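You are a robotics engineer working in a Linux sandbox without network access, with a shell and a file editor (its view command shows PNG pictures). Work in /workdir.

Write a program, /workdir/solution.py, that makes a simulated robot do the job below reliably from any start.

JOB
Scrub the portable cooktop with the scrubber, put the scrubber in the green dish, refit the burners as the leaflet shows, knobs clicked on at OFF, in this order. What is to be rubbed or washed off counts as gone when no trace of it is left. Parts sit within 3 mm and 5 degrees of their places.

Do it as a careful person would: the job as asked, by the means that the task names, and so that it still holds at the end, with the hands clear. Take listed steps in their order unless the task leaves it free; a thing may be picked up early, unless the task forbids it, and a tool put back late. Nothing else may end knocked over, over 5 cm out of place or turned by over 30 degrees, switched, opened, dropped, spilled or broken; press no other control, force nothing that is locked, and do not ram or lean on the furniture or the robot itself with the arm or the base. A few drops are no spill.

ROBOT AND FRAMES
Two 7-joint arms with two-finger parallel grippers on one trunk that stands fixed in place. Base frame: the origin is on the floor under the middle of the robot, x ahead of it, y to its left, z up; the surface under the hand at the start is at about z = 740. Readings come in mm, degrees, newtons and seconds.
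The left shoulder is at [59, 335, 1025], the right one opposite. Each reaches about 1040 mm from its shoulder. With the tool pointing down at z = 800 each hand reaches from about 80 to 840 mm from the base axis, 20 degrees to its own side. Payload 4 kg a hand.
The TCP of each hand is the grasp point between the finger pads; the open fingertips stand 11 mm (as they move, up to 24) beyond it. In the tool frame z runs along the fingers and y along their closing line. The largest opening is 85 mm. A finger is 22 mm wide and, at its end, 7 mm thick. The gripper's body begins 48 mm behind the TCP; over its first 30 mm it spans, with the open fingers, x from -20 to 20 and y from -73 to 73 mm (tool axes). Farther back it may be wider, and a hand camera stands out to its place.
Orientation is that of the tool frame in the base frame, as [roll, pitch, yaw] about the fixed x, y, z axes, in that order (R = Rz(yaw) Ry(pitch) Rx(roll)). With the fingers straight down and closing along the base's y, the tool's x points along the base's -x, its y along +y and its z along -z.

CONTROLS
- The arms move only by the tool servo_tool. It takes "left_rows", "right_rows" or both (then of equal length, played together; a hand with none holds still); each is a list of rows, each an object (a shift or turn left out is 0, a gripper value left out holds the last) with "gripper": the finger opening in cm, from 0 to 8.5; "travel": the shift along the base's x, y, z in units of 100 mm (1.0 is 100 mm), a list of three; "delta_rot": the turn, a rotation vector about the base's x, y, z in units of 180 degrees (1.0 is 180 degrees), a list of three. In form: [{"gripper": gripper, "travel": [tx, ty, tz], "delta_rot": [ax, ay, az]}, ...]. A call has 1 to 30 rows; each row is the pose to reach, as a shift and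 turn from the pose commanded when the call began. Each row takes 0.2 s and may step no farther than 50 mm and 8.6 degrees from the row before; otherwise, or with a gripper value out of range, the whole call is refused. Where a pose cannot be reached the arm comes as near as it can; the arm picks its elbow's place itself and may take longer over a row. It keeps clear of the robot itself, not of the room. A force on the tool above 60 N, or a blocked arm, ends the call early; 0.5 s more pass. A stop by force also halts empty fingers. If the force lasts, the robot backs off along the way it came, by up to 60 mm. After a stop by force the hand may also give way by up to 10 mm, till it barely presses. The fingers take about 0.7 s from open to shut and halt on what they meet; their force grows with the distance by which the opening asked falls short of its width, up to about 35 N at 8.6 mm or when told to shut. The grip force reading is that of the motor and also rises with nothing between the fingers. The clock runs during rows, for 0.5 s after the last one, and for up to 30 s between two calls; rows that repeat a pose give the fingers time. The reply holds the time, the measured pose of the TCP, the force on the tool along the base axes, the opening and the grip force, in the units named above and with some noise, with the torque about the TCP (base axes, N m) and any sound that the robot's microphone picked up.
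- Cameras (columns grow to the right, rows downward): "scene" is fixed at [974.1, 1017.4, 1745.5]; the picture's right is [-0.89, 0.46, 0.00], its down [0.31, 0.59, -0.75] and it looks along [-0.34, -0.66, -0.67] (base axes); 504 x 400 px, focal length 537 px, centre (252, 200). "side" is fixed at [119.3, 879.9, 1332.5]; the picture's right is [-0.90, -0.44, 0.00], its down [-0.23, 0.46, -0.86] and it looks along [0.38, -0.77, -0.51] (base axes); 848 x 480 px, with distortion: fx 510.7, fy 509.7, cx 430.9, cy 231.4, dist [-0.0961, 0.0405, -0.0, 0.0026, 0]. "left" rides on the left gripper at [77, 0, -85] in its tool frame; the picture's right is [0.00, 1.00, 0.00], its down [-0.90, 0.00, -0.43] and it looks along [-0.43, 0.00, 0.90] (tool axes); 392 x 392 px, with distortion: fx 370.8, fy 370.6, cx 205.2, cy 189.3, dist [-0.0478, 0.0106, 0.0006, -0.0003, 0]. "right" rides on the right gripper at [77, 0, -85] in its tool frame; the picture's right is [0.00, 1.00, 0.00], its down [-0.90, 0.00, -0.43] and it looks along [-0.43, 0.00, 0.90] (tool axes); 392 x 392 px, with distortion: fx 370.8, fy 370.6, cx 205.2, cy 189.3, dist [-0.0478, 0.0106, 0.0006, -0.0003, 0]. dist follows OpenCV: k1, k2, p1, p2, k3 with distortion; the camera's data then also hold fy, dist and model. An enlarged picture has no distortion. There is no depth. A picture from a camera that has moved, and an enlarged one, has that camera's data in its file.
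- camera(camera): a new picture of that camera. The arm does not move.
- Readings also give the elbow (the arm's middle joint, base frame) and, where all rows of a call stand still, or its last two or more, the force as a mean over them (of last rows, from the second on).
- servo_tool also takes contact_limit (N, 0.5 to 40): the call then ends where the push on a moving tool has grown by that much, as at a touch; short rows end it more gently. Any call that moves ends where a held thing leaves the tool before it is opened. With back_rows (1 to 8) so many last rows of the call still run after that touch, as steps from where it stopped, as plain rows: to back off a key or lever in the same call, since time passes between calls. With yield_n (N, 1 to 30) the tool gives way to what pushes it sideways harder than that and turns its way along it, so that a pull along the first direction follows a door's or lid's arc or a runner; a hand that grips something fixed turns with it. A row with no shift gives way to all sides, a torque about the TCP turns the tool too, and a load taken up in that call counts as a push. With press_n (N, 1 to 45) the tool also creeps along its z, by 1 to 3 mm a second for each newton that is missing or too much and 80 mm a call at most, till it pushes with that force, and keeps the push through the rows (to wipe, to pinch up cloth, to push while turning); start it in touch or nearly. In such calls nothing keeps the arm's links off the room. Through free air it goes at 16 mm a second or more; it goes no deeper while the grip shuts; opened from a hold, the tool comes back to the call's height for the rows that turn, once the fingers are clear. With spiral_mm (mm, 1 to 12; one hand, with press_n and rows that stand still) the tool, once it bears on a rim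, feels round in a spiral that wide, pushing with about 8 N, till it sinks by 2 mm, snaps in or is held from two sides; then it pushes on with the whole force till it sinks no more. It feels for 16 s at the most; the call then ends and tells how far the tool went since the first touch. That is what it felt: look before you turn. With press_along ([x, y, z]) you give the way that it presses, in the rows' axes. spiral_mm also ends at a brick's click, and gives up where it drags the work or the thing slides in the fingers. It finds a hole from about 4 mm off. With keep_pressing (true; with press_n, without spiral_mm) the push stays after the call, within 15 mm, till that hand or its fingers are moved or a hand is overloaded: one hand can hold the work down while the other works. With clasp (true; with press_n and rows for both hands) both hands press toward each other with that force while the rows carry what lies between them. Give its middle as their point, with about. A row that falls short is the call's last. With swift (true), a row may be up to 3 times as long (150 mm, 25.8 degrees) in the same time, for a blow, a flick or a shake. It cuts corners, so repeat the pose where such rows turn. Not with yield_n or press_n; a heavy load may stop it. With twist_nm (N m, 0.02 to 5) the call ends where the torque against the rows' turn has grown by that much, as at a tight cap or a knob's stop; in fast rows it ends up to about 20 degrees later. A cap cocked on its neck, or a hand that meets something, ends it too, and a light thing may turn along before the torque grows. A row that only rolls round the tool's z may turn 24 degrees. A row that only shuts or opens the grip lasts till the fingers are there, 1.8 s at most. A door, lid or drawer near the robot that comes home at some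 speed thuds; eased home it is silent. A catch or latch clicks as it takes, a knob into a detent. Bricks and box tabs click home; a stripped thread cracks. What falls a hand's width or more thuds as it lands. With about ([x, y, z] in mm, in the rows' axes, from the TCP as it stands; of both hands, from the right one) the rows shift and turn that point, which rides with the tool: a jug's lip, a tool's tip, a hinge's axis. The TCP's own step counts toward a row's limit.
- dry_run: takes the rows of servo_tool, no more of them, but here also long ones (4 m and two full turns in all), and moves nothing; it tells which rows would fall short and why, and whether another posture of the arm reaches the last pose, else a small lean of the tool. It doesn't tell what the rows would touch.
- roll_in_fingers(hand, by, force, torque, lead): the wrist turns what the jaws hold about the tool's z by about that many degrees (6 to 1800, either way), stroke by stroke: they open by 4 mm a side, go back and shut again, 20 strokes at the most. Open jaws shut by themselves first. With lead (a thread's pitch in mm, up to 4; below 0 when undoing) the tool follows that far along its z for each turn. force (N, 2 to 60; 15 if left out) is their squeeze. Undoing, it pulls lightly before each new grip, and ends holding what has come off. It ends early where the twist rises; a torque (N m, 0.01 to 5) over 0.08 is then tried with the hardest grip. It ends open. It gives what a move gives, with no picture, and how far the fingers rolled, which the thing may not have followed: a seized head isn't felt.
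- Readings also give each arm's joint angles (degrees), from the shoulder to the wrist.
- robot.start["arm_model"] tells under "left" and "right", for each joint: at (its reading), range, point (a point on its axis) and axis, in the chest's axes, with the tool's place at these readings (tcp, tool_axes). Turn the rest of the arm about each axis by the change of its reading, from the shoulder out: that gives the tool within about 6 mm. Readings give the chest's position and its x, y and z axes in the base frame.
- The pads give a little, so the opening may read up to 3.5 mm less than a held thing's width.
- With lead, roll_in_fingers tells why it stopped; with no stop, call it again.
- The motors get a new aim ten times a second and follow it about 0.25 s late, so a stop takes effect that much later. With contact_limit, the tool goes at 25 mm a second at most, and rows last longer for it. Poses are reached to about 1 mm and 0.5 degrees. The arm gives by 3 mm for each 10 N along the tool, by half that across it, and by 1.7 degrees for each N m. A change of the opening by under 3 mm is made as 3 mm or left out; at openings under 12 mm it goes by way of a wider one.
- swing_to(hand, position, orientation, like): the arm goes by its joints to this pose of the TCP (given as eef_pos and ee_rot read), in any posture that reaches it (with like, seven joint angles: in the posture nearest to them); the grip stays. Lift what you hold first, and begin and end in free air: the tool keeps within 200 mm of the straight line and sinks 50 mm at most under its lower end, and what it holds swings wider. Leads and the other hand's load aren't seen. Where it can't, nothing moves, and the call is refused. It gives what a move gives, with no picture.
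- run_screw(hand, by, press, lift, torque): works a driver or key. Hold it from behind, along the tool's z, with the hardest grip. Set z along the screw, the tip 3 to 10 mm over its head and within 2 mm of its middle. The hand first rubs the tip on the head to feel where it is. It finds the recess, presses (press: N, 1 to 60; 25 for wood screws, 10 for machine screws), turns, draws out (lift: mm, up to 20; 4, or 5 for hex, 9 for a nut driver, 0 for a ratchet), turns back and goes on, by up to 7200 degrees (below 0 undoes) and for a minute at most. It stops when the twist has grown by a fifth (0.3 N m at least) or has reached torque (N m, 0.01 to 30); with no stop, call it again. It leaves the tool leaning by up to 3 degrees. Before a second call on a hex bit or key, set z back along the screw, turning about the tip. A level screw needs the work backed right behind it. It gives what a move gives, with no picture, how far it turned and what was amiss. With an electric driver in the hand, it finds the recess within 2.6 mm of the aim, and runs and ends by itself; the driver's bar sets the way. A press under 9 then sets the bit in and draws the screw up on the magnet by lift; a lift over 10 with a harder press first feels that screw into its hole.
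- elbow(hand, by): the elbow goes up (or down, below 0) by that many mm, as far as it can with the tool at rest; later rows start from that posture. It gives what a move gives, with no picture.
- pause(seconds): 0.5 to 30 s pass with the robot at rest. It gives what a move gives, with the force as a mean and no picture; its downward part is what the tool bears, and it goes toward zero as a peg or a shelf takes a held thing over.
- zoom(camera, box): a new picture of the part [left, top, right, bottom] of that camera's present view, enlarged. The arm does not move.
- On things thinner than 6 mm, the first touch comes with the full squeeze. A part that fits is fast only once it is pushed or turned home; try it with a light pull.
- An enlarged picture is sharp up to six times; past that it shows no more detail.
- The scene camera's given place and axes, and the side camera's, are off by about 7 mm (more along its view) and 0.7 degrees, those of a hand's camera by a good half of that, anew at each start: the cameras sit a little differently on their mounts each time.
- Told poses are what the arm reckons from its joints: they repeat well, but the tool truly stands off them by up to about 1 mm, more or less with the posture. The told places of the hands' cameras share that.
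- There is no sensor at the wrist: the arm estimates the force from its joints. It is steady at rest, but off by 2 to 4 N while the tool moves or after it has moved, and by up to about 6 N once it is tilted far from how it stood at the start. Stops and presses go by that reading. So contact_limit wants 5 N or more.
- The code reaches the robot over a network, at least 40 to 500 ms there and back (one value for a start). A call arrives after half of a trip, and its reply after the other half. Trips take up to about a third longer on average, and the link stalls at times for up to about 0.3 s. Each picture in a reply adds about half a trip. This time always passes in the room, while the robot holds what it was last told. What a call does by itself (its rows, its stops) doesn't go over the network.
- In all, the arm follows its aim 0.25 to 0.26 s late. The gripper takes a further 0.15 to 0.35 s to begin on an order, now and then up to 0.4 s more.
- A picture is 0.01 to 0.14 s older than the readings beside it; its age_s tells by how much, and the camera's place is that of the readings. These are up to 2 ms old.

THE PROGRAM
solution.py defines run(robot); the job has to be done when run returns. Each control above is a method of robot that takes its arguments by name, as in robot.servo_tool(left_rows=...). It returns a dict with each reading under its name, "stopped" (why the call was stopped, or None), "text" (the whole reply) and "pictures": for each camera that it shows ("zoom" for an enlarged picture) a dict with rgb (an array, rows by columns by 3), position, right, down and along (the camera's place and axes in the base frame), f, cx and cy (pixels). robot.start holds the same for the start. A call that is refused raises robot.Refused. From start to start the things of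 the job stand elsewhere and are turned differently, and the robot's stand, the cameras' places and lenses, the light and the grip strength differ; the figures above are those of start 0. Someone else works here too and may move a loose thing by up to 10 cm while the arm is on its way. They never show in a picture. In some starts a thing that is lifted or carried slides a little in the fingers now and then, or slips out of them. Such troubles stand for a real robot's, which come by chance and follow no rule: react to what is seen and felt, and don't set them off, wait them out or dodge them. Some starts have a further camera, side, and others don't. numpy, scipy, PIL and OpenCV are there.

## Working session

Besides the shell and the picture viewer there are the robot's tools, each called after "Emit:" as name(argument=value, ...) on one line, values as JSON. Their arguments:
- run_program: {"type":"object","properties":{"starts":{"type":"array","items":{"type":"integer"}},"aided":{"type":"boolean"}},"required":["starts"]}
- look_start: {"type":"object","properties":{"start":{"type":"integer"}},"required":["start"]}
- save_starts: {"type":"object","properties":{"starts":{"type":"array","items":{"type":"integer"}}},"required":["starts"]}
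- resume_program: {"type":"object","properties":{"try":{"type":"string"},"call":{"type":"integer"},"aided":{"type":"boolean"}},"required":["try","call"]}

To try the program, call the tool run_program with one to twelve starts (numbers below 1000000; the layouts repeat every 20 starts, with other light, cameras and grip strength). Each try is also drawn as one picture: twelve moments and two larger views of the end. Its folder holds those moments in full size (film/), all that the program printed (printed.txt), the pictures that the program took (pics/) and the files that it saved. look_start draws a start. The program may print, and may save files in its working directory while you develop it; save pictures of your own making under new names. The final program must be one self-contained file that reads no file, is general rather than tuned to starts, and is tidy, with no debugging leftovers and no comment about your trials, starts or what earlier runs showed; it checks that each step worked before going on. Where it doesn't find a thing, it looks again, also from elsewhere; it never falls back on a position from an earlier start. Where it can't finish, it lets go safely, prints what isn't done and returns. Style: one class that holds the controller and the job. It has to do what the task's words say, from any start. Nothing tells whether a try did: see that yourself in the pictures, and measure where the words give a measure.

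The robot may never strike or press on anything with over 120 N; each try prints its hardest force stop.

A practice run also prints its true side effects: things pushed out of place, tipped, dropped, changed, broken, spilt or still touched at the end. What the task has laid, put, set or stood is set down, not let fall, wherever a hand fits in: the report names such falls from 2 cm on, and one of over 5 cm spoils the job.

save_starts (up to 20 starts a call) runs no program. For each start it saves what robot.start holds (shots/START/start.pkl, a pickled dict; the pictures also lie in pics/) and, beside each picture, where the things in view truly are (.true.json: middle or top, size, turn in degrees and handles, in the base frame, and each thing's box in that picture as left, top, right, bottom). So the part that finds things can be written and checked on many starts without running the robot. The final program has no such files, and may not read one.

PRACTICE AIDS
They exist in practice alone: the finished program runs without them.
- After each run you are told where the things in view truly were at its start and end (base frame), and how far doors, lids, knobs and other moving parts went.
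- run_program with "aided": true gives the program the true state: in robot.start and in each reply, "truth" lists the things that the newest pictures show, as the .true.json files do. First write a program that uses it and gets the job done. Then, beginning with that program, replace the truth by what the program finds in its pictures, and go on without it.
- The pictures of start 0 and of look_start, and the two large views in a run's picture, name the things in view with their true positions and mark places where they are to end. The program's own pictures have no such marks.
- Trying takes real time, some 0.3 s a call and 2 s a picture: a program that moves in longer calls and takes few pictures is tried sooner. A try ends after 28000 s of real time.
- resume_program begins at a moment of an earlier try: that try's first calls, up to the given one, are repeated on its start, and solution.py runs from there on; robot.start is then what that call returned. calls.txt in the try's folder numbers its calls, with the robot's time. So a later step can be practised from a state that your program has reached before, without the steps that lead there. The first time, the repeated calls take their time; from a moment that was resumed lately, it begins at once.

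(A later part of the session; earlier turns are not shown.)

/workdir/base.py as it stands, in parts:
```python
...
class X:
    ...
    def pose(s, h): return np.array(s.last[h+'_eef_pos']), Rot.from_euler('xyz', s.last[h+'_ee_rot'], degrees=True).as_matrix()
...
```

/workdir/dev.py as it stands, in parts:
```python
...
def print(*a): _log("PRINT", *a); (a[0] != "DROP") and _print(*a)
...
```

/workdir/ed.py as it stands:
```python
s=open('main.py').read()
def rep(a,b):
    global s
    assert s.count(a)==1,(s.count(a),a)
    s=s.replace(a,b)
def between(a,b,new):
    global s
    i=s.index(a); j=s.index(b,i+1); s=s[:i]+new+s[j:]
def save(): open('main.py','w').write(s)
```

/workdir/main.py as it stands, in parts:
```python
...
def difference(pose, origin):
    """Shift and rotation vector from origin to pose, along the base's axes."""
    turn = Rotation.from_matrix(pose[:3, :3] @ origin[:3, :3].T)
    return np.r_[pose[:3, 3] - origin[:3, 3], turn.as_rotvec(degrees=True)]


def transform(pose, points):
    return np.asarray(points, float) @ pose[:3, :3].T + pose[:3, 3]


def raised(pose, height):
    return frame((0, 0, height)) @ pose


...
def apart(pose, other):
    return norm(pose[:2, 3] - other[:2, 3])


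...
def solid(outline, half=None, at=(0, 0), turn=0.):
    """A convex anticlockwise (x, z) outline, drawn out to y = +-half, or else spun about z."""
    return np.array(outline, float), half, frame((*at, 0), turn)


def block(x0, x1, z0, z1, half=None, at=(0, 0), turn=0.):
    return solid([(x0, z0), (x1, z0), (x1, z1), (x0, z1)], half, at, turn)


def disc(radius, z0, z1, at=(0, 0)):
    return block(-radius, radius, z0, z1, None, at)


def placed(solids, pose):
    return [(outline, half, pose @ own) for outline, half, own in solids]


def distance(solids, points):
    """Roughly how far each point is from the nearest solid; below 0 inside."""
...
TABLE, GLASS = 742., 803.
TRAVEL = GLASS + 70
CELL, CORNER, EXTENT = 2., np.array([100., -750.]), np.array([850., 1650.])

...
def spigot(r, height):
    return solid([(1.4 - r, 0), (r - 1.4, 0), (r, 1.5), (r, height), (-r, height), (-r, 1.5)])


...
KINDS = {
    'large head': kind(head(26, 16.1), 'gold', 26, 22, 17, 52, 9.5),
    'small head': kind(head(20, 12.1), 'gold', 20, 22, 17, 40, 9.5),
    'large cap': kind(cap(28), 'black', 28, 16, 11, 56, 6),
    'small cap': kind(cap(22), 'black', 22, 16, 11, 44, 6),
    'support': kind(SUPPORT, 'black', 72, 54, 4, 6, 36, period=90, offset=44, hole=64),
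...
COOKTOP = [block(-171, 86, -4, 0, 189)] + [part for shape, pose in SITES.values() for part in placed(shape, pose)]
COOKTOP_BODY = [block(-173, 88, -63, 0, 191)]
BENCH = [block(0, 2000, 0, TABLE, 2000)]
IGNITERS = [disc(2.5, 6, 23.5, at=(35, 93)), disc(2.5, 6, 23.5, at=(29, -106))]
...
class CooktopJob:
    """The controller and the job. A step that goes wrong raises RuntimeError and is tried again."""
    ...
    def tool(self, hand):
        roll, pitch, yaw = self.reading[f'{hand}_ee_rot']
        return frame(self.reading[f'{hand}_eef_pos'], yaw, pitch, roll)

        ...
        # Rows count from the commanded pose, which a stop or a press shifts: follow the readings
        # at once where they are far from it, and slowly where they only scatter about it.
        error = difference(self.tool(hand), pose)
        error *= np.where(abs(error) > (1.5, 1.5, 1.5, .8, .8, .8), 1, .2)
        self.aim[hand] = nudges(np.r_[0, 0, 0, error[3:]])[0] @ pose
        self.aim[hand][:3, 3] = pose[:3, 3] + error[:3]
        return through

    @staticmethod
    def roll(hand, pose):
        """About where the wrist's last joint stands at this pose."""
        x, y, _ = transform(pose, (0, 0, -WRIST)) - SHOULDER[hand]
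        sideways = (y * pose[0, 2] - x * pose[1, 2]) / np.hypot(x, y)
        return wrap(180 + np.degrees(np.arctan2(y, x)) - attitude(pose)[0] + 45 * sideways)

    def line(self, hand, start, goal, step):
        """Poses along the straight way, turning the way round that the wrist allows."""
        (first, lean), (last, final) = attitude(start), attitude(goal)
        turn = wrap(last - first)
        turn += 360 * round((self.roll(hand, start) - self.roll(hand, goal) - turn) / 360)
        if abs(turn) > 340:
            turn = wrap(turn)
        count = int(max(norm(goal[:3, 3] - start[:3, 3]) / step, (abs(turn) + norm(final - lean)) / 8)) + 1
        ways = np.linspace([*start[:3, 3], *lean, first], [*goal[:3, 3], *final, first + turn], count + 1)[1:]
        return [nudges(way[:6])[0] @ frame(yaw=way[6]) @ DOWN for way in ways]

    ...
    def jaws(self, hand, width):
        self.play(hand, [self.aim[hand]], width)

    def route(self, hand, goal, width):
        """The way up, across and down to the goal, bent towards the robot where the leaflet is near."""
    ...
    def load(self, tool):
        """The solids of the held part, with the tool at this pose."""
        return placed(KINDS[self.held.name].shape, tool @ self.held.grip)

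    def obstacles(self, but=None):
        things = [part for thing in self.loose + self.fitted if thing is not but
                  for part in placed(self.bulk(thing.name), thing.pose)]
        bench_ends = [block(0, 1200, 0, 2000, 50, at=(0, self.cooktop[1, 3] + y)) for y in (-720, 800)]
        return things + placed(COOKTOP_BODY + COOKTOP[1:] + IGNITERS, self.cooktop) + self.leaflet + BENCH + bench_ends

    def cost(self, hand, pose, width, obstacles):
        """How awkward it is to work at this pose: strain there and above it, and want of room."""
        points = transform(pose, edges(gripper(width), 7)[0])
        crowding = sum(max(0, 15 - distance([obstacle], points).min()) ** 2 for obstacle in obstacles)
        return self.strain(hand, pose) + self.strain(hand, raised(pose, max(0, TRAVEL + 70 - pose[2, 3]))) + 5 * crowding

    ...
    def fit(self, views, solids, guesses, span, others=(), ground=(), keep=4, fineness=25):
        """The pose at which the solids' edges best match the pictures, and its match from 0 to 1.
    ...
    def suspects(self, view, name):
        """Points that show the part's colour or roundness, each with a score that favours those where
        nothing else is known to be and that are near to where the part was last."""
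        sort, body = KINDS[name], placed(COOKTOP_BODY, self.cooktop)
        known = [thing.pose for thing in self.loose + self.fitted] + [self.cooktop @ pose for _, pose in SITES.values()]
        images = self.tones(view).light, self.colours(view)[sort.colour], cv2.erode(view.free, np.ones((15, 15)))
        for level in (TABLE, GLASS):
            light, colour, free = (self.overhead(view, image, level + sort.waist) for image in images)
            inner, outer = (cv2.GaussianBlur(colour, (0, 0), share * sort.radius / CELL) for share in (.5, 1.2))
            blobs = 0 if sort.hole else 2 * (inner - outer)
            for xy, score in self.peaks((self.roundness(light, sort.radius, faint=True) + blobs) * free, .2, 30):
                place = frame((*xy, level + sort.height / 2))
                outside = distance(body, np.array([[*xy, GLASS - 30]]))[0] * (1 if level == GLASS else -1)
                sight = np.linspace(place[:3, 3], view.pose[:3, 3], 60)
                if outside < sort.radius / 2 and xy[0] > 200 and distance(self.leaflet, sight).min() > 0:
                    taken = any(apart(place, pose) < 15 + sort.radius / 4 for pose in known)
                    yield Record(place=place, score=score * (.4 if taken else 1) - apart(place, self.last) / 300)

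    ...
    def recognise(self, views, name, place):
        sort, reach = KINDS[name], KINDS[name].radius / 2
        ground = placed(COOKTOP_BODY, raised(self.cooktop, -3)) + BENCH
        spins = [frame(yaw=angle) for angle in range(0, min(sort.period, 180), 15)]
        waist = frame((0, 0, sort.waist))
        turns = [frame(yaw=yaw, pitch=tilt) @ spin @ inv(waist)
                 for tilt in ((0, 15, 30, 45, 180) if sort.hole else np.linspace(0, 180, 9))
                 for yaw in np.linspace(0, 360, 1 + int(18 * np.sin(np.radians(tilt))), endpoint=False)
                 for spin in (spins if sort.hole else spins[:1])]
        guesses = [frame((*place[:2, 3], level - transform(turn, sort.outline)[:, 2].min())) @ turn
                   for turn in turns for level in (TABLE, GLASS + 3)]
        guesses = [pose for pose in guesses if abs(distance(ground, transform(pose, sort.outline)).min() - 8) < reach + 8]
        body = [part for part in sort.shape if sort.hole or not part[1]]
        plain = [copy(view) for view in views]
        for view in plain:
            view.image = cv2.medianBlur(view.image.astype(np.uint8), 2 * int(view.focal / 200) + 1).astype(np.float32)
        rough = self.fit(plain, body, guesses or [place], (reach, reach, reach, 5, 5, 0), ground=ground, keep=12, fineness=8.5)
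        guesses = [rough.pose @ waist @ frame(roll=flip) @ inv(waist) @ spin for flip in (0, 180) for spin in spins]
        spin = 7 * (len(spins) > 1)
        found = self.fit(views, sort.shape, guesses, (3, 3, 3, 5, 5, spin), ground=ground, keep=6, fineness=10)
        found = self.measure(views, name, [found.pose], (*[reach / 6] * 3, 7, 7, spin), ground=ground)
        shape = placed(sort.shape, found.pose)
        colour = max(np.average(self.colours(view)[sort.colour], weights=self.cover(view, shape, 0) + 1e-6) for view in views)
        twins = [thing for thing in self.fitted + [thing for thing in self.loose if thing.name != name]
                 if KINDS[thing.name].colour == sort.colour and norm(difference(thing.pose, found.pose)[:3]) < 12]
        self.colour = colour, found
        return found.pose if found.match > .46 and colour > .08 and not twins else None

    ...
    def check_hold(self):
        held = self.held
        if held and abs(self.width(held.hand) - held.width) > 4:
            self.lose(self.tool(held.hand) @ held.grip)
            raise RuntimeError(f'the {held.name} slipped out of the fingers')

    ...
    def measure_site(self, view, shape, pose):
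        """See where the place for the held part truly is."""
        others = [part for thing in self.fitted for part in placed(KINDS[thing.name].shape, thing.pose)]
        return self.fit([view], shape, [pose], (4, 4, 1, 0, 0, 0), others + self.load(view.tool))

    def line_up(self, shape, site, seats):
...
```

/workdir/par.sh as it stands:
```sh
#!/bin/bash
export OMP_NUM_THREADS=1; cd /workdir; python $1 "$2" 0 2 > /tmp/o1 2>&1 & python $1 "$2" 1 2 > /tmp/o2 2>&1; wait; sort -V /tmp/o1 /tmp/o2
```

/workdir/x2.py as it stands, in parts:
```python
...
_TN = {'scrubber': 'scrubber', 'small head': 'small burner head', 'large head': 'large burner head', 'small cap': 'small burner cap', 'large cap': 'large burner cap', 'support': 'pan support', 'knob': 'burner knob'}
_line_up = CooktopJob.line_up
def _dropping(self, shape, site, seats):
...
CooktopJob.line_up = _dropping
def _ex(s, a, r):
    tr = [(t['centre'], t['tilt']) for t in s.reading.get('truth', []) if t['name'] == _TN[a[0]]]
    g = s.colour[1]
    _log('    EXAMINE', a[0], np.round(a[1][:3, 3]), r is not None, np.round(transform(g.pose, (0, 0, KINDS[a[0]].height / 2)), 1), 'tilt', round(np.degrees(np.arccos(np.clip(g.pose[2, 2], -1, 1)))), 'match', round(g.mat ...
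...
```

View /workdir/v/a.png

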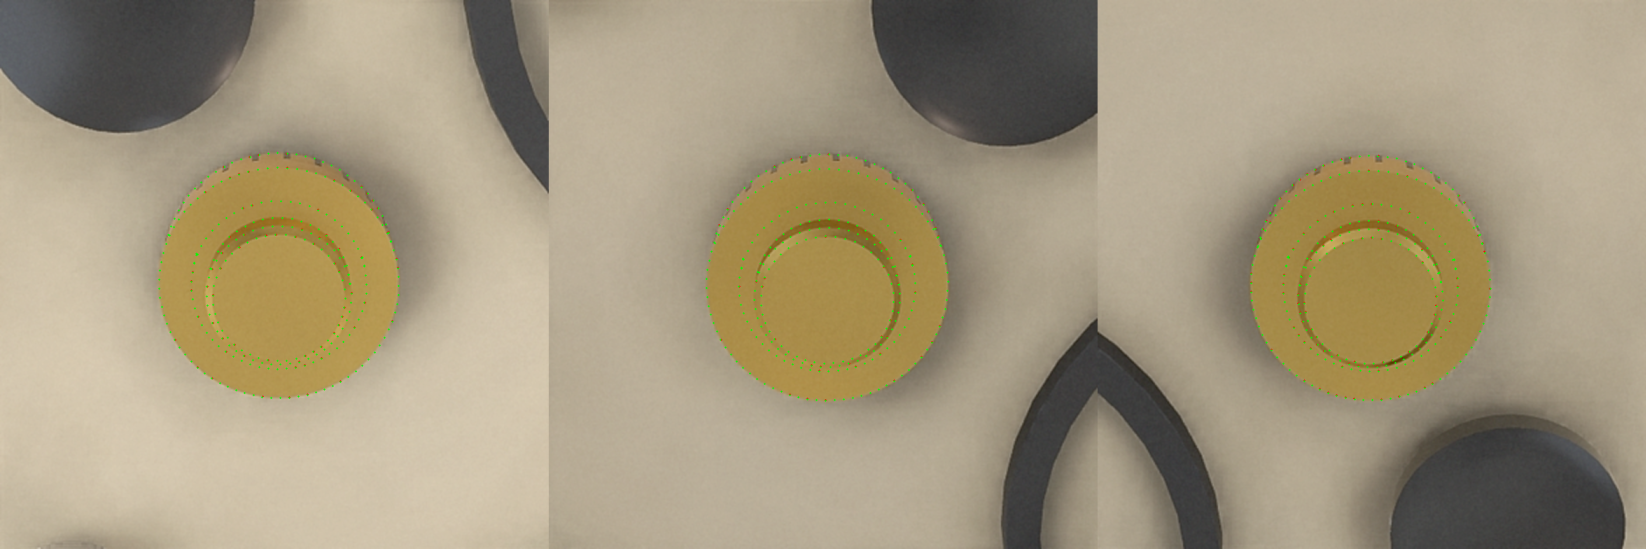

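```bash
cd /workdir && python - <<'E'
import ed
ed.rep("""    return [solid([(r - 7, 8), (r, 8), (r, 22), (r - 6, 22), (r - 7, 21)]), disc(r - 7, 8, 15), spigot(bore - .7, 8)]
""","""    return [solid([(r - 7, 14), (r, 8), (r, 22), (r - 6, 22), (r - 7, 21)]),
            solid([(-r, 8), (r, 8), (r - 7, 15), (7 - r, 15)]), spigot(bore - .7, 8)]
""")
ed.save()
E
timeout 570 ./par.sh c2.py "head (old|016|017_start2[168]|017_start23:116)" | awk '$0 !~ /missed/ || $0 ~ /off ([0-9]|[12][0-9]) /' | cut -c1-130; sed -n 1,200p runs/017_start21/log.txt | grep -E "fit" | head -50 | cut -c1-170
```

```text
016_start21:136 small head off 3 tilt 0 0 err 0.6 match 0.76 n 1227 col 0.85 True 7 s 
016_start25:120 small head off 1 tilt 0 0 err 0.3 match 0.8 n 1229 col 0.86 True 7 s 
016_start25:164 large head off 4 tilt 34 34 err 0.6 match 0.77 n 1218 col 0.92 True 7 s 
017_start21:134 large head off 1 tilt 0 0 err 1.4 match 0.76 n 1296 col 0.89 True 7 s 
017_start23:116 small head off 3 tilt 90 90 err 0.5 match 0.66 n 1074 col 0.82 True 7 s 
017_start28:110 small head off 2 tilt 180 180 err 0.8 match 0.74 n 1163 col 0.95 True 7 s 
017_start28:170 large head off 1 tilt 180 180 err 0.4 match 0.74 n 1181 col 0.94 True 7 s 
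old0 small head off 1 tilt 0 1 err 0.6 match 0.77 n 818 col 0.85 True 5 s 
old8 large head off 6 tilt 0 0 err 0.8 match 0.77 n 866 col 0.92 True 5 s 
old16 large head off 0 tilt 0 0 err 0.7 match 0.73 n 864 col 0.91 True 4 s 
old23 small head off 5 tilt 0 0 err 1.0 match 0.78 n 816 col 0.85 True 4 s 
old24 large head off 4 tilt 0 0 err 1.0 match 0.79 n 866 col 0.92 True 4 s 
old32 small head off 2 tilt 0 0 err 0.9 match 0.76 n 820 col 0.88 True 4 s 
old33 large head off 6 tilt 0 0 err 0.4 match 0.77 n 864 col 0.89 True 5 s 
    fit find_cooktop prepare [490.7, 71.2, 801.3, 0.0, -0.0, -0.7] d [-0.3, 0.2, -1.7, 0.0, -0.0, -0.1] match 0.88
    fit find_cooktop prepare [490.6, 71.6, 801.2, -0.0, -0.0, 179.2] d [0.4, -0.6, -1.8, -0.0, -0.0, -0.2] match 0.5
    fit find_leaflet prepare [750.1, 76.4, 742.0, 0.0, 0.0, -2.4] d [-35.6, 4.9, 0.0, 0.0, 0.0, -2.4] match 0.9
    fit calibrate g [493.5, 71.4, 802.4, 0.0, 0.1, -0.7] d [2.9, 0.3, -0.6, 0.0, 0.1, -0.0] match 0.82
    fit calibrate g [492.9, 70.4, 802.7, -0.3, 0.0, -0.8] d [2.2, -0.7, -0.3, -0.3, 0.0, -0.1] match 0.83
    fit calibrate g [494.2, 61.7, 802.5, -0.3, -0.6, -0.6] d [3.6, -9.5, -0.5, -0.3, -0.6, 0.1] match 0.79
    fit calibrate g [493.7, 61.5, 802.6, -0.3, -0.5, -0.6] d [3.1, -9.7, -0.4, -0.3, -0.5, 0.0] match 0.84
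    fit calibrate g [493.6, 66.4, 803.3, -0.3, -0.1, -0.7] d [-0.1, 0.2, 0.3, -0.3, -0.1, -0.1] match 0.83
    fit calibrate g [493.4, 66.0, 804.0, -0.5, -0.3, -0.7] d [-0.3, -0.2, 1.0, -0.5, -0.3, -0.1] match 0.84
    fit calibrate g [493.6, 66.1, 802.9, -0.0, -0.3, -0.6] d [-0.0, -0.1, -0.1, -0.0, -0.3, 0.0] match 0.81
    fit calibrate g [493.6, 66.4, 803.4, -0.0, -0.3, -0.6] d [-0.1, 0.2, 0.4, -0.0, -0.3, 0.0] match 0.84
    fit calibrate g [493.7, 67.5, 802.8, 0.1, 0.3, -0.8] d [0.0, 1.3, -0.2, 0.1, 0.3, -0.1] match 0.87
    fit calibrate g [494.4, 67.4, 802.4, -0.0, 0.2, -0.7] d [0.7, 1.2, -0.6, -0.0, 0.2, -0.0] match 0.86
    fit calibrate g [491.5, 64.9, 802.6, 0.2, -0.5, -1.0] d [-2.2, -1.3, -0.4, 0.2, -0.5, -0.3] match 0.84
    fit calibrate g [491.6, 64.9, 802.4, -0.0, -0.4, -0.8] d [-2.1, -1.3, -0.6, -0.0, -0.4, -0.2] match 0.85
    fit calibrate g [492.6, 66.2, 803.3, 0.2, 0.0, -0.6] d [-0.1, 0.0, 0.3, 0.2, 0.0, 0.1] match 0.87
    fit calibrate g [492.4, 66.2, 803.0, 0.0, -0.1, -0.5] d [-0.4, 0.0, -0.0, 0.0, -0.1, 0.2] match 0.85
    fit calibrate g [492.7, 66.2, 803.1, 0.3, -0.2, -0.7] d [-0.1, 0.0, 0.1, 0.3, -0.2, -0.0] match 0.83
    fit calibrate g [492.6, 66.3, 802.7, -0.1, -0.1, -0.7] d [-0.1, 0.1, -0.3, -0.1, -0.1, 0.0] match 0.86
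    fit stains g [492.5, 66.0, 803.2, -0.0, -0.0, -0.7] d [-0.2, -0.2, 0.2, -0.0, -0.0, -0.0] match 0.86
    fit stains g [492.7, 66.1, 802.9, 0.0, -0.0, -0.6] d [0.2, 0.2, -0.1, 0.0, 0.0, 0.0] match 0.85
    fit measure pick [504.1, -355.0, 743.8, 0.0, -0.0, -102.4] d [-0.4, 0.1, 1.8, 0.0, -0.0, 1.7] match 0.63
    fit measure_grip rub [339.5, -15.1, 842.1, -0.0, -0.7, 179.4] d [-0.1, 0.0, 1.0, -0.0, -0.6, -0.0] match 0.71
    fit measure_grip rub [339.6, -15.1, 841.8, -0.0, -0.1, 179.4] d [-0.2, 0.0, 0.8, -0.0, -0.0, -0.0] match 0.7
    fit measure_grip line_up [506.0, -216.1, 784.9, 0.1, -0.1, -165.2] d [0.3, 0.1, 0.0, -0.0, -0.2, -0.0] match 0.7
    fit measure_grip line_up [506.0, -216.1, 784.8, 0.1, 0.1, -165.2] d [0.2, 0.1, -0.0, -0.0, -0.0, -0.0] match 0.7
    fit measure_site line_up [506.2, -215.7, 743.3, -0.0, -0.0, -0.0] d [0.0, -0.1, 1.3, -0.0, 0.0, -0.0] match 0.66
    fit measure confirm [506.3, -215.7, 748.6, 0.0, -0.0, -165.3] d [-0.1, 0.0, 0.3, 0.0, -0.0, -0.3] match 0.67
    fit stains g [492.6, 65.6, 802.8, -0.0, 0.0, -0.7] d [-0.1, -0.6, -0.2, -0.0, 0.0, -0.1] match 0.85
    fit stains g [493.2, 65.7, 802.9, 0.0, 0.0, -0.8] d [0.5, 0.1, -0.1, 0.0, 0.0, -0.0] match 0.9
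    fit measure pick [426.0, -228.2, 743.9, 0.0, -0.0, -165.0] d [-0.3, -0.2, 1.9, 0.0, 0.0, 0.0] match 0.77
    fit measure_grip line_up [491.3, -34.8, 848.8, -0.1, 0.5, -165.6] d [-0.4, -0.0, -0.0, -0.0, 0.6, -0.0] match 0.84
    fit measure_grip line_up [491.4, -34.7, 848.9, -0.1, 0.9, -165.6] d [-0.5, -0.0, 0.1, -0.0, 1.0, -0.0] match 0.84
    fit measure_site line_up [491.4, -33.9, 802.5, 0.0, 0.0, -0.8] d [-0.5, 0.4, -0.5, -0.0, -0.0, 0.0] match 0.84
#105 zoom look<confirm<refit [140, 106, 276, 242]
    fit measure confirm [491.6, -34.3, 811.1, -0.0, 0.0, -165.8] d [-0.1, 0.4, 0.7, -0.0, 0.0, -0.0] match 0.85
    fit measure pick [444.4, 440.1, 744.1, -0.0, 0.0, -165.0] d [-0.4, 0.4, 2.1, -0.0, 0.0, 0.0] match 0.78
PRINT fit the large head on the large burner: the large head slipped out of the fingers
    fit measure_grip line_up [494.5, 165.5, 849.6, -0.0, 0.0, 164.3] d [-0.4, 0.2, 0.2, -0.0, 0.0, 0.0] match 0.76
    fit measure_grip line_up [494.7, 165.4, 849.8, -0.0, 0.9, 164.3] d [-0.6, 0.3, 0.5, -0.0, 0.9, -0.0] match 0.75
    fit measure_site line_up [494.8, 165.9, 802.5, 0.0, 0.0, -0.8] d [0.4, 0.3, -0.5, -0.0, 0.0, 0.0] match 0.77
#154 zoom look<confirm<refit [131, 104, 287, 261]
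    fit measure confirm [494.9, 166.5, 810.9, -0.0, -0.0, 164.2] d [0.1, -0.6, 0.4, 0.0, -0.0, 0.0] match 0.81
    fit measure pick [444.8, 345.0, 743.8, 0.0, -0.0, 180.0] d [-0.9, 0.1, 1.8, -0.0, -0.0, 0.0] match 0.83
PRINT fit the large cap on the large burner: the large cap slipped out of the fingers
```

```bash
cd /workdir; for r in runs/01[2-7]_*; do echo $(basename $r) $(grep STAINS $r/log.txt 2>/dev/null | awk '{print $2}' | tr '\n' ' ') "|" $(grep -c "slipped" $r/log.txt) ; done | column -c 160; grep -h -B3 "slipped" runs/01[2-5]_*/log.txt | grep -E "w [0-9.]+ q" | grep -E " w ([0-4]\.)" | cut -c1-140
```

```text
#103 169.7 play<travel<line_up r 14 [575.6, -156.8, 933.5] [179.9, -0.2, 16.1] F [-0.2, 1.0, -2.8] w 0.0 q [29, 37, 19, 76, -12, 68, 7] ['he
#274 424.2 play<travel<line_up l 20 [546.6, 362.5, 914.9] [-179.8, 0.1, -52.5] F [1.4, 0.2, 1.5] w 0.0 q [-9, 31, -8, 89, 5, 59, 52] ['heard
#121 186.8 play<travel<line_up r 9 [542.9, -159.7, 905.1] [179.9, -0.1, 15.0] F [-0.8, 3.2, -1.5] w 0.0 q [20, 34, 2, 85, -1, 60, -3] ['stop
#202 311.6 play<travel<line_up r 11 [536.3, -144.0, 901.8] [179.8, -0.2, 17.1] F [0.0, 2.6, -1.2] w 0.0 q [27, 34, 9, 86, -6, 59, 0] ['heard
#102 207.8 play<move<take r 3 [445.6, -273.2, 796.4] [-179.9, -0.1, 15.3] F [-1.4, -1.0, 2.1] w 0.0 q [30, 35, 31, 117, -31, 35, 37] ['stopp
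#198 320.9 play<travel<line_up l 11 [415.2, 452.4, 933.9] [-180.0, -0.4, 45.4] F [-0.9, 0.7, 0.2] w 0.0 q [4, 17, 29, 110, -10, 54, -15] ['s
#230 375.3 play<travel<run r 10 [352.1, -236.4, 934.0] [179.8, 0.0, 41.9] F [0.5, -1.1, 0.0] w 0.0 q [14, 8, -3, 120, 0, 51, 23] ['stopped i
#177 312.3 play<move<take r 3 [407.3, -194.1, 824.1] [179.9, 0.3, 48.0] F [0.7, -0.8, 1.4] w 0.0 q [25, 28, 4, 118, -3, 34, 30] bash: column: command not found
```

```bash
cd /workdir && for r in runs/01[2-7]_*; do echo -n "$(basename $r | sed 's/_start/:/') $(grep STAINS $r/log.txt 2>/dev/null | awk '{print $2}' | tr '\n' ' ')| "; done; echo; for r in runs/01[1-5]_*; do grep -h -E "slipped" $r/log.txt 2>/dev/null | sed "s|^|$(basename $r) |" | cut -c1-120; done; grep -h "leaves\|left the" runs/01[2-5]_*/log.txt | head -3 | cut -c140-400
```

```text
012:105 2468 0 | 012:106 2514 0 | 012:107 2444 0 | 012:108 2544 0 | 012:109 2375 0 | 012:110 2459 0 | 012:111 2442 0 | 012:123 2562 0 | 013:112 2624 0 | 013:113 2615 0 | 013:114 2601 0 | 013:115 2682 0 | 013:116 2675 0 | 013:117 2653 0 | 013:118 2651 2616 2642 2642 | 013:119 2617 0 | 013:120 2623 0 | 013:121 2774 0 | 013:122 | 013:124 2629 0 | 014:110 | 014:111 | 014:113 | 014:115 | 014:118 | 015:125 2600 0 | 015:126 2666 0 | 015:127 2637 2620 0 | 015:128 2647 0 | 015:129 2634 0 | 015:130 2667 0 | 015:138 2626 0 | 015:142 2669 0 | 016:0 2619 | 016:21 2626 0 | 016:23 2715 0 | 016:25 2612 0 | 017:21 2655 0 | 017:23 2699 0 | 017:26 2651 0 | 017:28 2705 0 | 
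012_start105 PRINT put the scrubber in the dish: the scrubber slipped out of the fingers
012_start106 PRINT fit the knob on the small stem: the knob slipped out of the fingers
012_start107 PRINT fit the small head on the small burner: the small head slipped out of the fingers
012_start107 PRINT fit the small cap on the small burner: the small cap slipped out of the fingers
013_start119 PRINT fit the small head on the small burner: the small head slipped out of the fingers
013_start124 PRINT fit the support on the large burner: the support slipped out of the fingers
014_start113 PRINT small head the small head slipped out of the fingers
014_start113 PRINT support the support slipped out of the fingers
015_start125 PRINT fit the large head on the large burner: the large head slipped out of the fingers
015_start142 PRINT fit the support on the small burner: the support slipped out of the fingers
eard: thud', 'stopped in row 11 (right hand): the held thing left the tool; the commanded pose is now the measured one']
d: thud', 'stopped in row 8 (left hand): the held thing left the tool; the commanded pose is now the measured one']
pped in row 4 (right hand): the held thing left the tool; the commanded pose is now the measured one']
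```

```bash
cd /workdir && python - <<'E'
import ed
ed.rep("""TRAVEL = GLASS + 70
""","""LEVELS = TABLE, GLASS + 3, GLASS + 38  # where a part may land: on the bench, the glass or a fitted burner
TRAVEL = GLASS + 70
""")
ed.rep("COOKTOP_BODY = [block(-173, 88, -63, 0, 191)]","COOKTOP_BODY = [block(-173, 88, -200, 0, 191)]")
ed.between("    def obstacles(self, but=None):","    def cost(","""    @staticmethod
    def shapes(things):
        return [part for thing in things for part in placed(KINDS[thing.name].shape, thing.pose)]

    def obstacles(self, but=None):
        things = self.shapes(thing for thing in self.loose + self.fitted if thing is not but)
        bench_ends = [block(0, 1200, 0, 2000, 50, at=(0, self.cooktop[1, 3] + y)) for y in (-720, 800)]
        return things + placed(COOKTOP_BODY + COOKTOP[1:] + IGNITERS, self.cooktop) + self.leaflet + BENCH + bench_ends

""")
ed.rep("""        others = [part for thing in self.fitted for part in placed(KINDS[thing.name].shape, thing.pose)]
        return self.fit([view], shape, [pose], (4, 4, 1, 0, 0, 0), others + self.load(view.tool))
""","""        return self.fit([view], shape, [pose], (4, 4, 1, 0, 0, 0), self.shapes(self.fitted) + self.load(view.tool))
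""")
ed.rep("sort, body = KINDS[name], placed(COOKTOP_BODY, self.cooktop)\n        known","sort, obstacles = KINDS[name], self.obstacles()\n        known")
ed.rep("""        for level in (TABLE, GLASS):
            light,""","""        for level in LEVELS:
            light,""")
ed.rep("""                outside = distance(body, np.array([[*xy, GLASS - 30]]))[0] * (1 if level == GLASS else -1)
""","""                borne = abs(distance(obstacles, np.array([[*xy, level]]))[0]) < sort.radius / 2 + 3
""")
ed.rep("if outside < sort.radius / 2 and xy[0]","if borne and xy[0]")
ed.rep("ground = placed(COOKTOP_BODY, raised(self.cooktop, -3)) + BENCH\n","ground = placed(COOKTOP_BODY, raised(self.cooktop, -3)) + BENCH + self.shapes(self.fitted)\n")
ed.rep("""                   for turn in turns for level in (TABLE, GLASS + 3)]
        guesses = [pose for pose in guesses if abs(distance(ground, transform(pose, sort.outline)).min() - 8) < reach + 8]
""","""                   for turn in turns for level in LEVELS]
        obstacles = self.obstacles()
        guesses = [pose for pose in guesses if abs(distance(obstacles, transform(pose, sort.outline)).min()) < reach + 3]
""")
ed.save()
E
cat > c4.py <<'E'
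# suspects for the first search picture after each drop: rank of the true place
import main as M, rp, glob, re, sys, numpy as np
from main import *
for d in sorted(glob.glob('runs/'+sys.argv[1])):
    L=open(d+'/log.txt').read().split('\n'); want=None
    for i,l in enumerate(L):
        m=re.match(r'PRINT .*: the (.*) slipped',l)
        if not m: continue
        name=m[1]
        n=next((int(re.match(r'#(\d+)',x)[1]) for x in L[i:] if 'zoom look<look_at<look_over' in x),None)
        tr=next((eval(x.split('TRUE')[1]) for x in L[i:] if 'EXAMINE' in x),None)
        if not n or not tr: continue
        s,J,v=rp.one(d[5:],M,n)
        sus=sorted(J.suspects(v,name),key=lambda s:-s.score)
        mid,t=min(tr,key=lambda t:norm(np.subtract(t[0],J.last[:3,3])[:2])+1e3*any(norm(np.subtract(t[0],o.pose[:3,3])[:2])<8 and o.name==name for o in J.loose+J.fitted))
        print(d[5:],name,mid,t,[(round(norm(s.place[:2,3]-mid[:2])),round(s.place[2,3]-mid[2]),round(float(s.score),2)) for s in sus[:5]])
E
python c4.py '01[67]*'
```

```text
016_start0 scrubber [568.0, -149.0, 769.0] 151 [(12, -4, 0.77), (72, 60, 0.21), (41, -4, 0.17), (107, -4, 0.07), (120, 60, 0.05)]
016_start21 scrubber [424.0, -103.0, 825.0] 0 [(1, 4, 1.71), (125, -60, 0.08), (103, -60, 0.04), (135, -60, 0.04), (105, 4, 0.02)]
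016_start21 small head [429.0, -219.0, 755.0] 0 [(3, -2, 1.97), (75, -2, 0.08), (105, -2, 0.06), (108, -2, 0.05), (123, 62, 0.02)]
016_start21 large cap [462.0, 318.0, 752.0] 180 [(0, -2, 1.83), (129, -2, 0.99), (132, 62, 0.92), (231, -2, 0.61), (225, 62, 0.47)]
016_start23 large cap [404.0, 227.0, 755.0] 162 [(1, -5, 1.65), (80, 59, 0.33), (206, 59, 0.31), (114, 59, 0.27), (159, 59, 0.25)]
016_start23 support [314.0, 232.0, 807.0] 36 [(22, -38, 0.64), (6, 26, 0.27), (36, 61, 0.23), (42, 26, 0.22), (58, -38, 0.2)]
016_start25 small head [453.0, -169.0, 755.0] 0 [(1, -2, 1.7), (109, 62, 0.55), (143, 62, 0.11), (173, 62, 0.09), (171, 97, 0.04)]
016_start25 large head [476.0, 435.0, 761.0] 34 [(4, -8, 1.77), (43, -8, 0.22), (100, -8, 0.17), (86, -8, 0.11), (66, -8, 0.07)]
016_start25 support [381.0, -204.0, 771.0] 0 [(1, -2, 0.89), (31, -2, 0.28), (32, -2, 0.23), (30, -2, 0.16), (31, -2, 0.16)]
016_start25 support [387.0, 332.0, 809.0] 38 [(26, -40, 0.47), (5, 24, 0.38), (44, 24, 0.27), (21, -40, 0.19), (44, 59, 0.17)]
017_start21 large head [457.0, 424.0, 755.0] 0 [(1, -2, 2.03), (99, -2, 0.15), (79, -2, 0.11), (134, 62, 0.09), (90, -2, 0.07)]
017_start21 large cap [445.0, 344.0, 752.0] 0 [(2, -2, 2.04), (162, 62, 0.8), (117, -2, 0.51), (92, -2, 0.39), (135, 62, 0.38)]
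017_start21 small cap [441.0, -224.0, 752.0] 0 [(3, -2, 1.45), (28, -2, 0.49), (63, -2, 0.38), (99, -2, 0.31), (159, 62, 0.3)]
017_start21 knob [404.0, 384.0, 758.0] 0 [(0, -2, 1.03), (314, 62, 0.79), (216, 62, 0.56), (192, 62, 0.55), (224, 62, 0.55)]
017_start23 small head [587.0, -99.0, 760.0] 90 [(3, -7, 1.21), (239, 57, 0.11), (120, 57, -0.06), (343, -7, -0.07), (304, 57, -0.07)]
017_start26 scrubber [514.0, -167.0, 761.0] 105 [(9, 4, 1.37), (87, 68, 0.22), (69, 4, 0.21), (61, 4, -0.01), (123, 68, -0.02)]
017_start26 support [400.0, -233.0, 775.0] 3 [(1, -6, 0.88), (30, -6, 0.33), (30, -6, 0.18), (30, -6, 0.18), (32, -6, 0.14)]
017_start28 small head [525.0, -252.0, 755.0] 180 [(2, -2, 1.76), (101, 62, 0.2), (129, 62, 0.03), (163, 62, 0.01), (117, -2, 0.0)]
017_start28 large head [507.0, 350.0, 755.0] 180 [(1, -2, 2.03), (112, 62, 0.12), (100, -2, 0.12), (131, -2, 0.07), (68, -2, 0.05)]
017_start28 knob [577.0, 322.0, 758.0] 131 [(2, -2, 1.14), (333, -2, 0.59), (210, 62, 0.51), (202, 62, 0.51), (180, 62, 0.45)]
017_start28 knob [508.0, 136.0, 861.0] 100 [(3, -6, 1.74), (60, -41, 0.82), (49, -6, 0.79), (39, -41, 0.76), (58, -41, 0.7)]
```

```bash
cd /workdir && python - <<'E'
s=open('x2.py').read()
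i=s.index('_line_up = '); j=s.index('def _ex(')
s=s[:i]+'''_travel = CooktopJob.travel
def _dropping(self, hand, goal, width=None):
    if not hasattr(self, 'rng'): self.rng = np.random.default_rng(int(abs(self.robot.start['pictures']['scene']['position'][0] * 1000))); self.done = set()
    who = _sys._getframe(1).f_code.co_name
    if self.held and who in ('line_up', 'rub'):
        key = (who, len(self.fitted)); rng = self.rng
        if key not in self.done:
            self.done.add(key)
            if rng.random() < _P:
                poses = self.route(hand, goal, 0)[:29]
                n = next((i for i, p in enumerate(poses) if apart(p, goal) < 1), len(poses))
                k = int(rng.uniform(-1, max(1, n * .6 - 1))); k = max(k, 0)
                rows = []
                for i, p in enumerate(poses[:k + 4]):
                    c = difference(p, self.aim[hand])
                    rows.append({'travel': (c[:3] / 100).tolist(), 'delta_rot': (c[3:] / 180).tolist(), 'gripper': min(8.5, self.held.width / 10 + .8) if i >= k else 0})
                self.reading = self.robot.servo_tool(**{hand + '_rows': rows}); self.aim[hand] = self.tool(hand)
                self.jaws(hand, 0)
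                print('DROP', self.held.name, k, n, np.round(self.tool(hand)[:3, 3]))
                self.check_hold()
    return _travel(self, hand, goal, width)
CooktopJob.travel = _dropping
'''+s[j:]
open('x3.py','w').write(s)
E
cat > bx3.sh <<'E'
#!/bin/bash
cd /workdir; (cat main.py dev.py; echo "_P = $1"; cat x3.py) > solution.py; python -c "import ast;ast.parse(open('solution.py').read())"
E
chmod +x bx3.sh; ./bx3.sh .55
```

```text
(no output)
```

Emit:
run_program(starts=[23,25,27,29,31,34], aided=true)

```text
start 23: the program ran to its end; ended at 791 s after 430 calls; force stops 0; side effects: none; picture: runs/018_start23/film.png
truly, at the start (base frame, mm): scrubber middle [536.0, -392.0, 766.0], turned -50.0 degrees; portable cooktop middle [379.0, 12.0, 783.0], turned 89.0 degrees; green dish top [523.0, -273.0, 749.0], turned -94.0 degrees; large burner head middle [430.0, 400.0, 755.0], turned -94.0 degrees; large burner cap middle [424.0, 305.0, 752.0], turned -94.0 degrees; pan support middle [308.0, 358.0, 771.0], turned -94.0 degrees; small burner head middle [434.0, -271.0, 755.0], turned -94.0 degrees; small burner cap middle [427.0, -366.0, 752.0], turned -94.0 degrees; pan support middle [312.0, -312.0, 771.0], turned -94.0 degrees; burner knob middle [541.0, 415.0, 758.0], turned 143.0 degrees; burner knob middle [507.0, 334.0, 758.0], turned -135.0 degrees; green dish middle [523.0, -273.0, 752.0], turned -94.0 degrees; scrubber tray middle [399.0, -319.0, 745.0], turned -94.0 degrees; portable cooktop leaflet middle [754.0, 45.0, 873.0], turned -101.0 degrees; knob tray middle [395.0, 352.0, 745.0], turned -94.0 degrees
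truly, at the end (base frame, mm): scrubber middle [523.0, -272.0, 771.0], turned -75.0 degrees; portable cooktop middle [379.0, 12.0, 783.0], turned 89.0 degrees; green dish top [523.0, -273.0, 749.0], turned -94.0 degrees; large burner head middle [343.0, -87.0, 822.0], turned 161.0 degrees; large burner cap middle [342.0, -87.0, 835.0], turned -140.0 degrees; pan support middle [348.0, 113.0, 830.0], turned 179.0 degrees; small burner head middle [348.0, 113.0, 822.0], turned -95.0 degrees; small burner cap middle [347.0, 113.0, 835.0], turned -158.0 degrees; pan support middle [343.0, -88.0, 830.0], turned 179.0 degrees; burner knob middle [479.0, 154.0, 820.0], turned 89.0 degrees; burner knob middle [472.0, -135.0, 820.0], turned 89.0 degrees; green dish middle [523.0, -273.0, 752.0], turned -94.0 degrees; scrubber tray middle [399.0, -319.0, 745.0], turned -94.0 degrees; knob tray middle [395.0, 352.0, 745.0], turned -94.0 degrees
scrub the cooktop: the scrubber slipped out of the fingers
put the scrubber in the dish: the scrubber slipped out of the fingers
fit the large head on the large burner: the large head slipped out of the fingers
fit the large head on the large burner: the fingers did not close on the large head as they should
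fit the small cap on the small burner: the small cap slipped out of the fingers
fit the support on the large burner: the support slipped out of the fingers
fit the knob on the large stem: the knob slipped out of the fingers
The job is done.

start 25: the program ran to its end; ended at 970 s after 481 calls; force stops 0; side effects: none; picture: runs/018_start25/film.png
truly, at the start (base frame, mm): scrubber middle [535.0, -418.0, 762.0], turned 7.0 degrees; portable cooktop middle [413.0, 106.0, 783.0], turned -91.0 degrees; green dish top [582.0, -165.0, 749.0], turned -90.0 degrees; large burner head middle [494.0, 490.0, 755.0], turned -90.0 degrees; large burner cap middle [494.0, 395.0, 752.0], turned -90.0 degrees; pan support middle [375.0, 440.0, 771.0], turned -90.0 degrees; small burner head middle [498.0, -196.0, 755.0], turned 131.0 degrees; small burner cap middle [494.0, -265.0, 752.0], turned -90.0 degrees; pan support middle [375.0, -220.0, 771.0], turned -90.0 degrees; burner knob middle [579.0, 439.0, 758.0], turned -178.0 degrees; burner knob middle [693.0, 376.0, 754.0], turned -146.0 degrees; scrubber tray middle [462.0, -220.0, 745.0], turned -90.0 degrees; green dish middle [582.0, -165.0, 752.0], turned -90.0 degrees
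truly, at the end (base frame, mm): scrubber middle [583.0, -165.0, 771.0], turned 105.0 degrees; portable cooktop middle [413.0, 106.0, 783.0], turned -91.0 degrees; green dish top [582.0, -165.0, 749.0], turned -90.0 degrees; large burner head middle [449.0, 204.0, 822.0], turned -120.0 degrees; large burner cap middle [449.0, 204.0, 835.0], turned -113.0 degrees; pan support middle [445.0, 5.0, 830.0], turned -91.0 degrees; small burner head middle [445.0, 5.0, 822.0], turned 100.0 degrees; small burner cap middle [445.0, 5.0, 835.0], turned -91.0 degrees; pan support middle [449.0, 205.0, 830.0], turned 179.0 degrees; burner knob middle [320.0, 253.0, 820.0], turned -91.0 degrees; burner knob middle [314.0, -37.0, 820.0], turned -91.0 degrees; knob tray middle [462.0, 440.0, 745.0], turned -90.0 degrees; scrubber tray middle [462.0, -220.0, 745.0], turned -90.0 degrees; green dish middle [582.0, -165.0, 752.0], turned -90.0 degrees
put the scrubber in the dish: the scrubber slipped out of the fingers
fit the large cap on the large burner: the large cap slipped out of the fingers
fit the support on the small burner: the support slipped out of the fingers
fit the support on the large burner: the support slipped out of the fingers
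fit the knob on the large stem: the knob slipped out of the fingers
fit the knob on the small stem: the knob slipped out of the fingers
The job is done.

start 27: the program ran to its end; ended at 592 s after 336 calls; force stops 0; side effects: none; picture: runs/018_start27/film.png
truly, at the start (base frame, mm): scrubber middle [693.0, -385.0, 762.0], turned -46.0 degrees; portable cooktop middle [484.0, 109.0, 783.0], turned -85.0 degrees; green dish top [632.0, -165.0, 749.0], turned -90.0 degrees; large burner head middle [549.0, 496.0, 755.0], turned -95.0 degrees; large burner cap middle [541.0, 401.0, 752.0], turned -95.0 degrees; pan support middle [420.0, 424.0, 771.0], turned 0.0 degrees; small burner head middle [544.0, -170.0, 755.0], turned -90.0 degrees; small burner cap middle [544.0, -265.0, 752.0], turned -90.0 degrees; pan support middle [425.0, -220.0, 771.0], turned -90.0 degrees; burner knob middle [638.0, 524.0, 758.0], turned -133.0 degrees; burner knob middle [655.0, 370.0, 758.0], turned 38.0 degrees; scrubber tray middle [512.0, -220.0, 745.0], turned -90.0 degrees; green dish middle [632.0, -165.0, 752.0], turned -90.0 degrees
truly, at the end (base frame, mm): scrubber middle [633.0, -164.0, 771.0], turned -75.0 degrees; portable cooktop middle [484.0, 109.0, 783.0], turned -85.0 degrees; green dish top [632.0, -165.0, 749.0], turned -90.0 degrees; large burner head middle [509.0, 212.0, 822.0], turned -146.0 degrees; large burner cap middle [510.0, 212.0, 835.0], turned -120.0 degrees; pan support middle [509.0, 211.0, 830.0], turned 5.0 degrees; small burner head middle [528.0, 12.0, 822.0], turned -84.0 degrees; small burner cap middle [527.0, 12.0, 835.0], turned -60.0 degrees; pan support middle [527.0, 12.0, 830.0], turned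 -85.0 degrees; burner knob middle [402.0, -44.0, 820.0], turned -85.0 degrees; burner knob middle [376.0, 245.0, 820.0], turned -85.0 degrees; knob tray middle [513.0, 449.0, 745.0], turned -95.0 degrees; scrubber tray middle [512.0, -220.0, 745.0], turned -90.0 degrees; green dish middle [632.0, -165.0, 752.0], turned -90.0 degrees
fit the large head on the large burner: the large head slipped out of the fingers
fit the small cap on the small burner: the small cap slipped out of the fingers
fit the support on the small burner: the support slipped out of the fingers
fit the knob on the small stem: the knob slipped out of the fingers
The job is done.

start 29: the program ran to its end; ended at 2162 s after 956 calls; force stops 0; side effects: none; picture: runs/018_start29/film.png
truly, at the start (base frame, mm): scrubber middle [612.0, -252.0, 766.0], turned 8.0 degrees; portable cooktop middle [418.0, 114.0, 783.0], turned -92.0 degrees; green dish top [592.0, -162.0, 749.0], turned -91.0 degrees; large burner head middle [471.0, 488.0, 755.0], turned -89.0 degrees; large burner cap middle [472.0, 393.0, 752.0], turned -89.0 degrees; pan support middle [353.0, 436.0, 771.0], turned -89.0 degrees; small burner head middle [504.0, -166.0, 755.0], turned -91.0 degrees; small burner cap middle [502.0, -261.0, 752.0], turned -91.0 degrees; pan support middle [384.0, -214.0, 771.0], turned -91.0 degrees; burner knob middle [712.0, 530.0, 754.0], turned 158.0 degrees; burner knob middle [555.0, 474.0, 758.0], turned -144.0 degrees; green dish middle [592.0, -162.0, 752.0], turned -91.0 degrees; scrubber tray middle [471.0, -215.0, 745.0], turned -91.0 degrees; knob tray middle [440.0, 437.0, 745.0], turned -89.0 degrees; portable cooktop leaflet middle [783.0, 151.0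, 873.0], turned -107.0 degrees
truly, at the end (base frame, mm): scrubber middle [591.0, -162.0, 771.0], turned -75.0 degrees; portable cooktop middle [418.0, 114.0, 783.0], turned -92.0 degrees; green dish top [592.0, -162.0, 749.0], turned -91.0 degrees; large burner head middle [455.0, 213.0, 822.0], turned -110.0 degrees; large burner cap middle [455.0, 212.0, 835.0], turned -98.0 degrees; pan support middle [449.0, 12.0, 830.0], turned -92.0 degrees; small burner head middle [449.0, 13.0, 822.0], turned -93.0 degrees; small burner cap middle [449.0, 13.0, 835.0], turned -93.0 degrees; pan support middle [454.0, 213.0, 830.0], turned 178.0 degrees; burner knob middle [673.0, 169.0, 761.0], turned 137.0 degrees; burner knob middle [326.0, 261.0, 820.0], turned -92.0 degrees; knob tray middle [440.0, 437.0, 745.0], turned -89.0 degrees; scrubber tray middle [471.0, -215.0, 745.0], turned -91.0 degrees; green dish middle [592.0, -162.0, 752.0], turned -91.0 degrees
scrub the cooktop: the scrubber slipped out of the fingers
put the scrubber in the dish: the left arm did not get to where it was sent
put the scrubber in the dish: the left arm did not get to where it was sent
fit the large head on the large burner: the large head slipped out of the fingers
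fit the large cap on the large burner: the large cap slipped out of the fingers
fit the support on the small burner: the support slipped out of the fingers
fit the knob on the small stem: the knob slipped out of the fingers
fit the knob on the small stem: the knob was not found
fit the knob on the small stem: the knob was not found
fit the knob on the small stem: the knob was not found
fit the knob on the small stem: the knob was not found
fit the knob on the small stem: the knob was not found
fit the knob on the small stem: the knob was not found
fit the knob on the small stem: the knob was not found
Not done: fit the knob on the small stem

start 31: the program ran to its end; ended at 586 s after 351 calls; force stops 0; side effects: none; picture: runs/018_start31/film.png
truly, at the start (base frame, mm): scrubber middle [675.0, -289.0, 762.0], turned -2.0 degrees; portable cooktop middle [480.0, 170.0, 783.0], turned -92.0 degrees; green dish top [580.0, -114.0, 749.0], turned -90.0 degrees; large burner head middle [494.0, 540.0, 755.0], turned -90.0 degrees; large burner cap middle [494.0, 445.0, 752.0], turned -90.0 degrees; pan support middle [375.0, 490.0, 771.0], turned -90.0 degrees; small burner head middle [492.0, -119.0, 755.0], turned -90.0 degrees; small burner cap middle [496.0, -200.0, 752.0], turned 9.0 degrees; pan support middle [374.0, -170.0, 771.0], turned -90.0 degrees; burner knob middle [581.0, 477.0, 758.0], turned 33.0 degrees; burner knob middle [716.0, 389.0, 754.0], turned -118.0 degrees; knob tray middle [462.0, 490.0, 745.0], turned -90.0 degrees; scrubber tray middle [461.0, -169.0, 745.0], turned -90.0 degrees; green dish middle [580.0, -114.0, 752.0], turned -90.0 degrees
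truly, at the end (base frame, mm): scrubber middle [581.0, -114.0, 771.0], turned -60.0 degrees; portable cooktop middle [480.0, 170.0, 783.0], turned -92.0 degrees; green dish top [580.0, -114.0, 749.0], turned -90.0 degrees; large burner head middle [519.0, 268.0, 822.0], turned -127.0 degrees; large burner cap middle [518.0, 269.0, 835.0], turned -92.0 degrees; pan support middle [518.0, 268.0, 830.0], turned -93.0 degrees; small burner head middle [510.0, 68.0, 822.0], turned -108.0 degrees; small burner cap middle [510.0, 68.0, 835.0], turned 6.0 degrees; pan support middle [510.0, 69.0, 830.0], turned -93.0 degrees; burner knob middle [390.0, 318.0, 820.0], turned -93.0 degrees; burner knob middle [379.0, 28.0, 820.0], turned -93.0 degrees; knob tray middle [462.0, 490.0, 745.0], turned -90.0 degrees; scrubber tray middle [461.0, -169.0, 745.0], turned -90.0 degrees; green dish middle [580.0, -114.0, 752.0], turned -90.0 degrees
scrub the cooktop: the scrubber slipped out of the fingers
fit the large head on the large burner: the large head is no longer where it was
fit the small cap on the small burner: the small cap slipped out of the fingers
fit the knob on the large stem: the knob slipped out of the fingers
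The job is done.

start 34: the program ran to its end; ended at 1092 s after 564 calls; force stops 0; side effects: none; picture: runs/018_start34/film.png
truly, at the start (base frame, mm): scrubber middle [415.0, -466.0, 762.0], turned 33.0 degrees; portable cooktop middle [377.0, 66.0, 783.0], turned -91.0 degrees; green dish top [546.0, -211.0, 749.0], turned -93.0 degrees; large burner head middle [436.0, 434.0, 755.0], turned -90.0 degrees; large burner cap middle [436.0, 339.0, 752.0], turned -90.0 degrees; pan support middle [317.0, 384.0, 771.0], turned -90.0 degrees; small burner head middle [458.0, -212.0, 755.0], turned -93.0 degrees; small burner cap middle [453.0, -307.0, 752.0], turned -93.0 degrees; pan support middle [344.0, -265.0, 771.0], turned -90.0 degrees; burner knob middle [636.0, 482.0, 754.0], turned 99.0 degrees; burner knob middle [519.0, 338.0, 758.0], turned -55.0 degrees; green dish middle [546.0, -211.0, 752.0], turned -93.0 degrees; scrubber tray middle [423.0, -260.0, 745.0], turned -93.0 degrees; portable cooktop leaflet middle [726.0, 118.0, 873.0], turned -81.0 degrees; knob tray middle [404.0, 384.0, 745.0], turned -90.0 degrees
truly, at the end (base frame, mm): scrubber middle [546.0, -211.0, 771.0], turned 105.0 degrees; portable cooktop middle [377.0, 66.0, 783.0], turned -91.0 degrees; green dish top [546.0, -211.0, 749.0], turned -93.0 degrees; large burner head middle [413.0, 165.0, 822.0], turned -136.0 degrees; large burner cap middle [413.0, 165.0, 835.0], turned -76.0 degrees; pan support middle [409.0, -36.0, 830.0], turned 89.0 degrees; small burner head middle [409.0, -35.0, 822.0], turned -84.0 degrees; small burner cap middle [409.0, -35.0, 835.0], turned -131.0 degrees; pan support middle [413.0, 164.0, 830.0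], turned -91.0 degrees; burner knob middle [278.0, -77.0, 820.0], turned -91.0 degrees; burner knob middle [283.0, 213.0, 820.0], turned -91.0 degrees; knob tray middle [404.0, 384.0, 745.0], turned -90.0 degrees; scrubber tray middle [423.0, -260.0, 745.0], turned -93.0 degrees; green dish middle [546.0, -211.0, 752.0], turned -93.0 degrees
put the scrubber in the dish: the scrubber slipped out of the fingers
fit the small head on the small burner: the small head slipped out of the fingers
fit the large cap on the large burner: the large cap slipped out of the fingers
fit the small cap on the small burner: the small cap slipped out of the fingers
fit the small cap on the small burner: the fingers did not close on the small cap as they should
fit the support on the large burner: the support slipped out of the fingers
fit the knob on the small stem: the knob slipped out of the fingers
The job is done.
```

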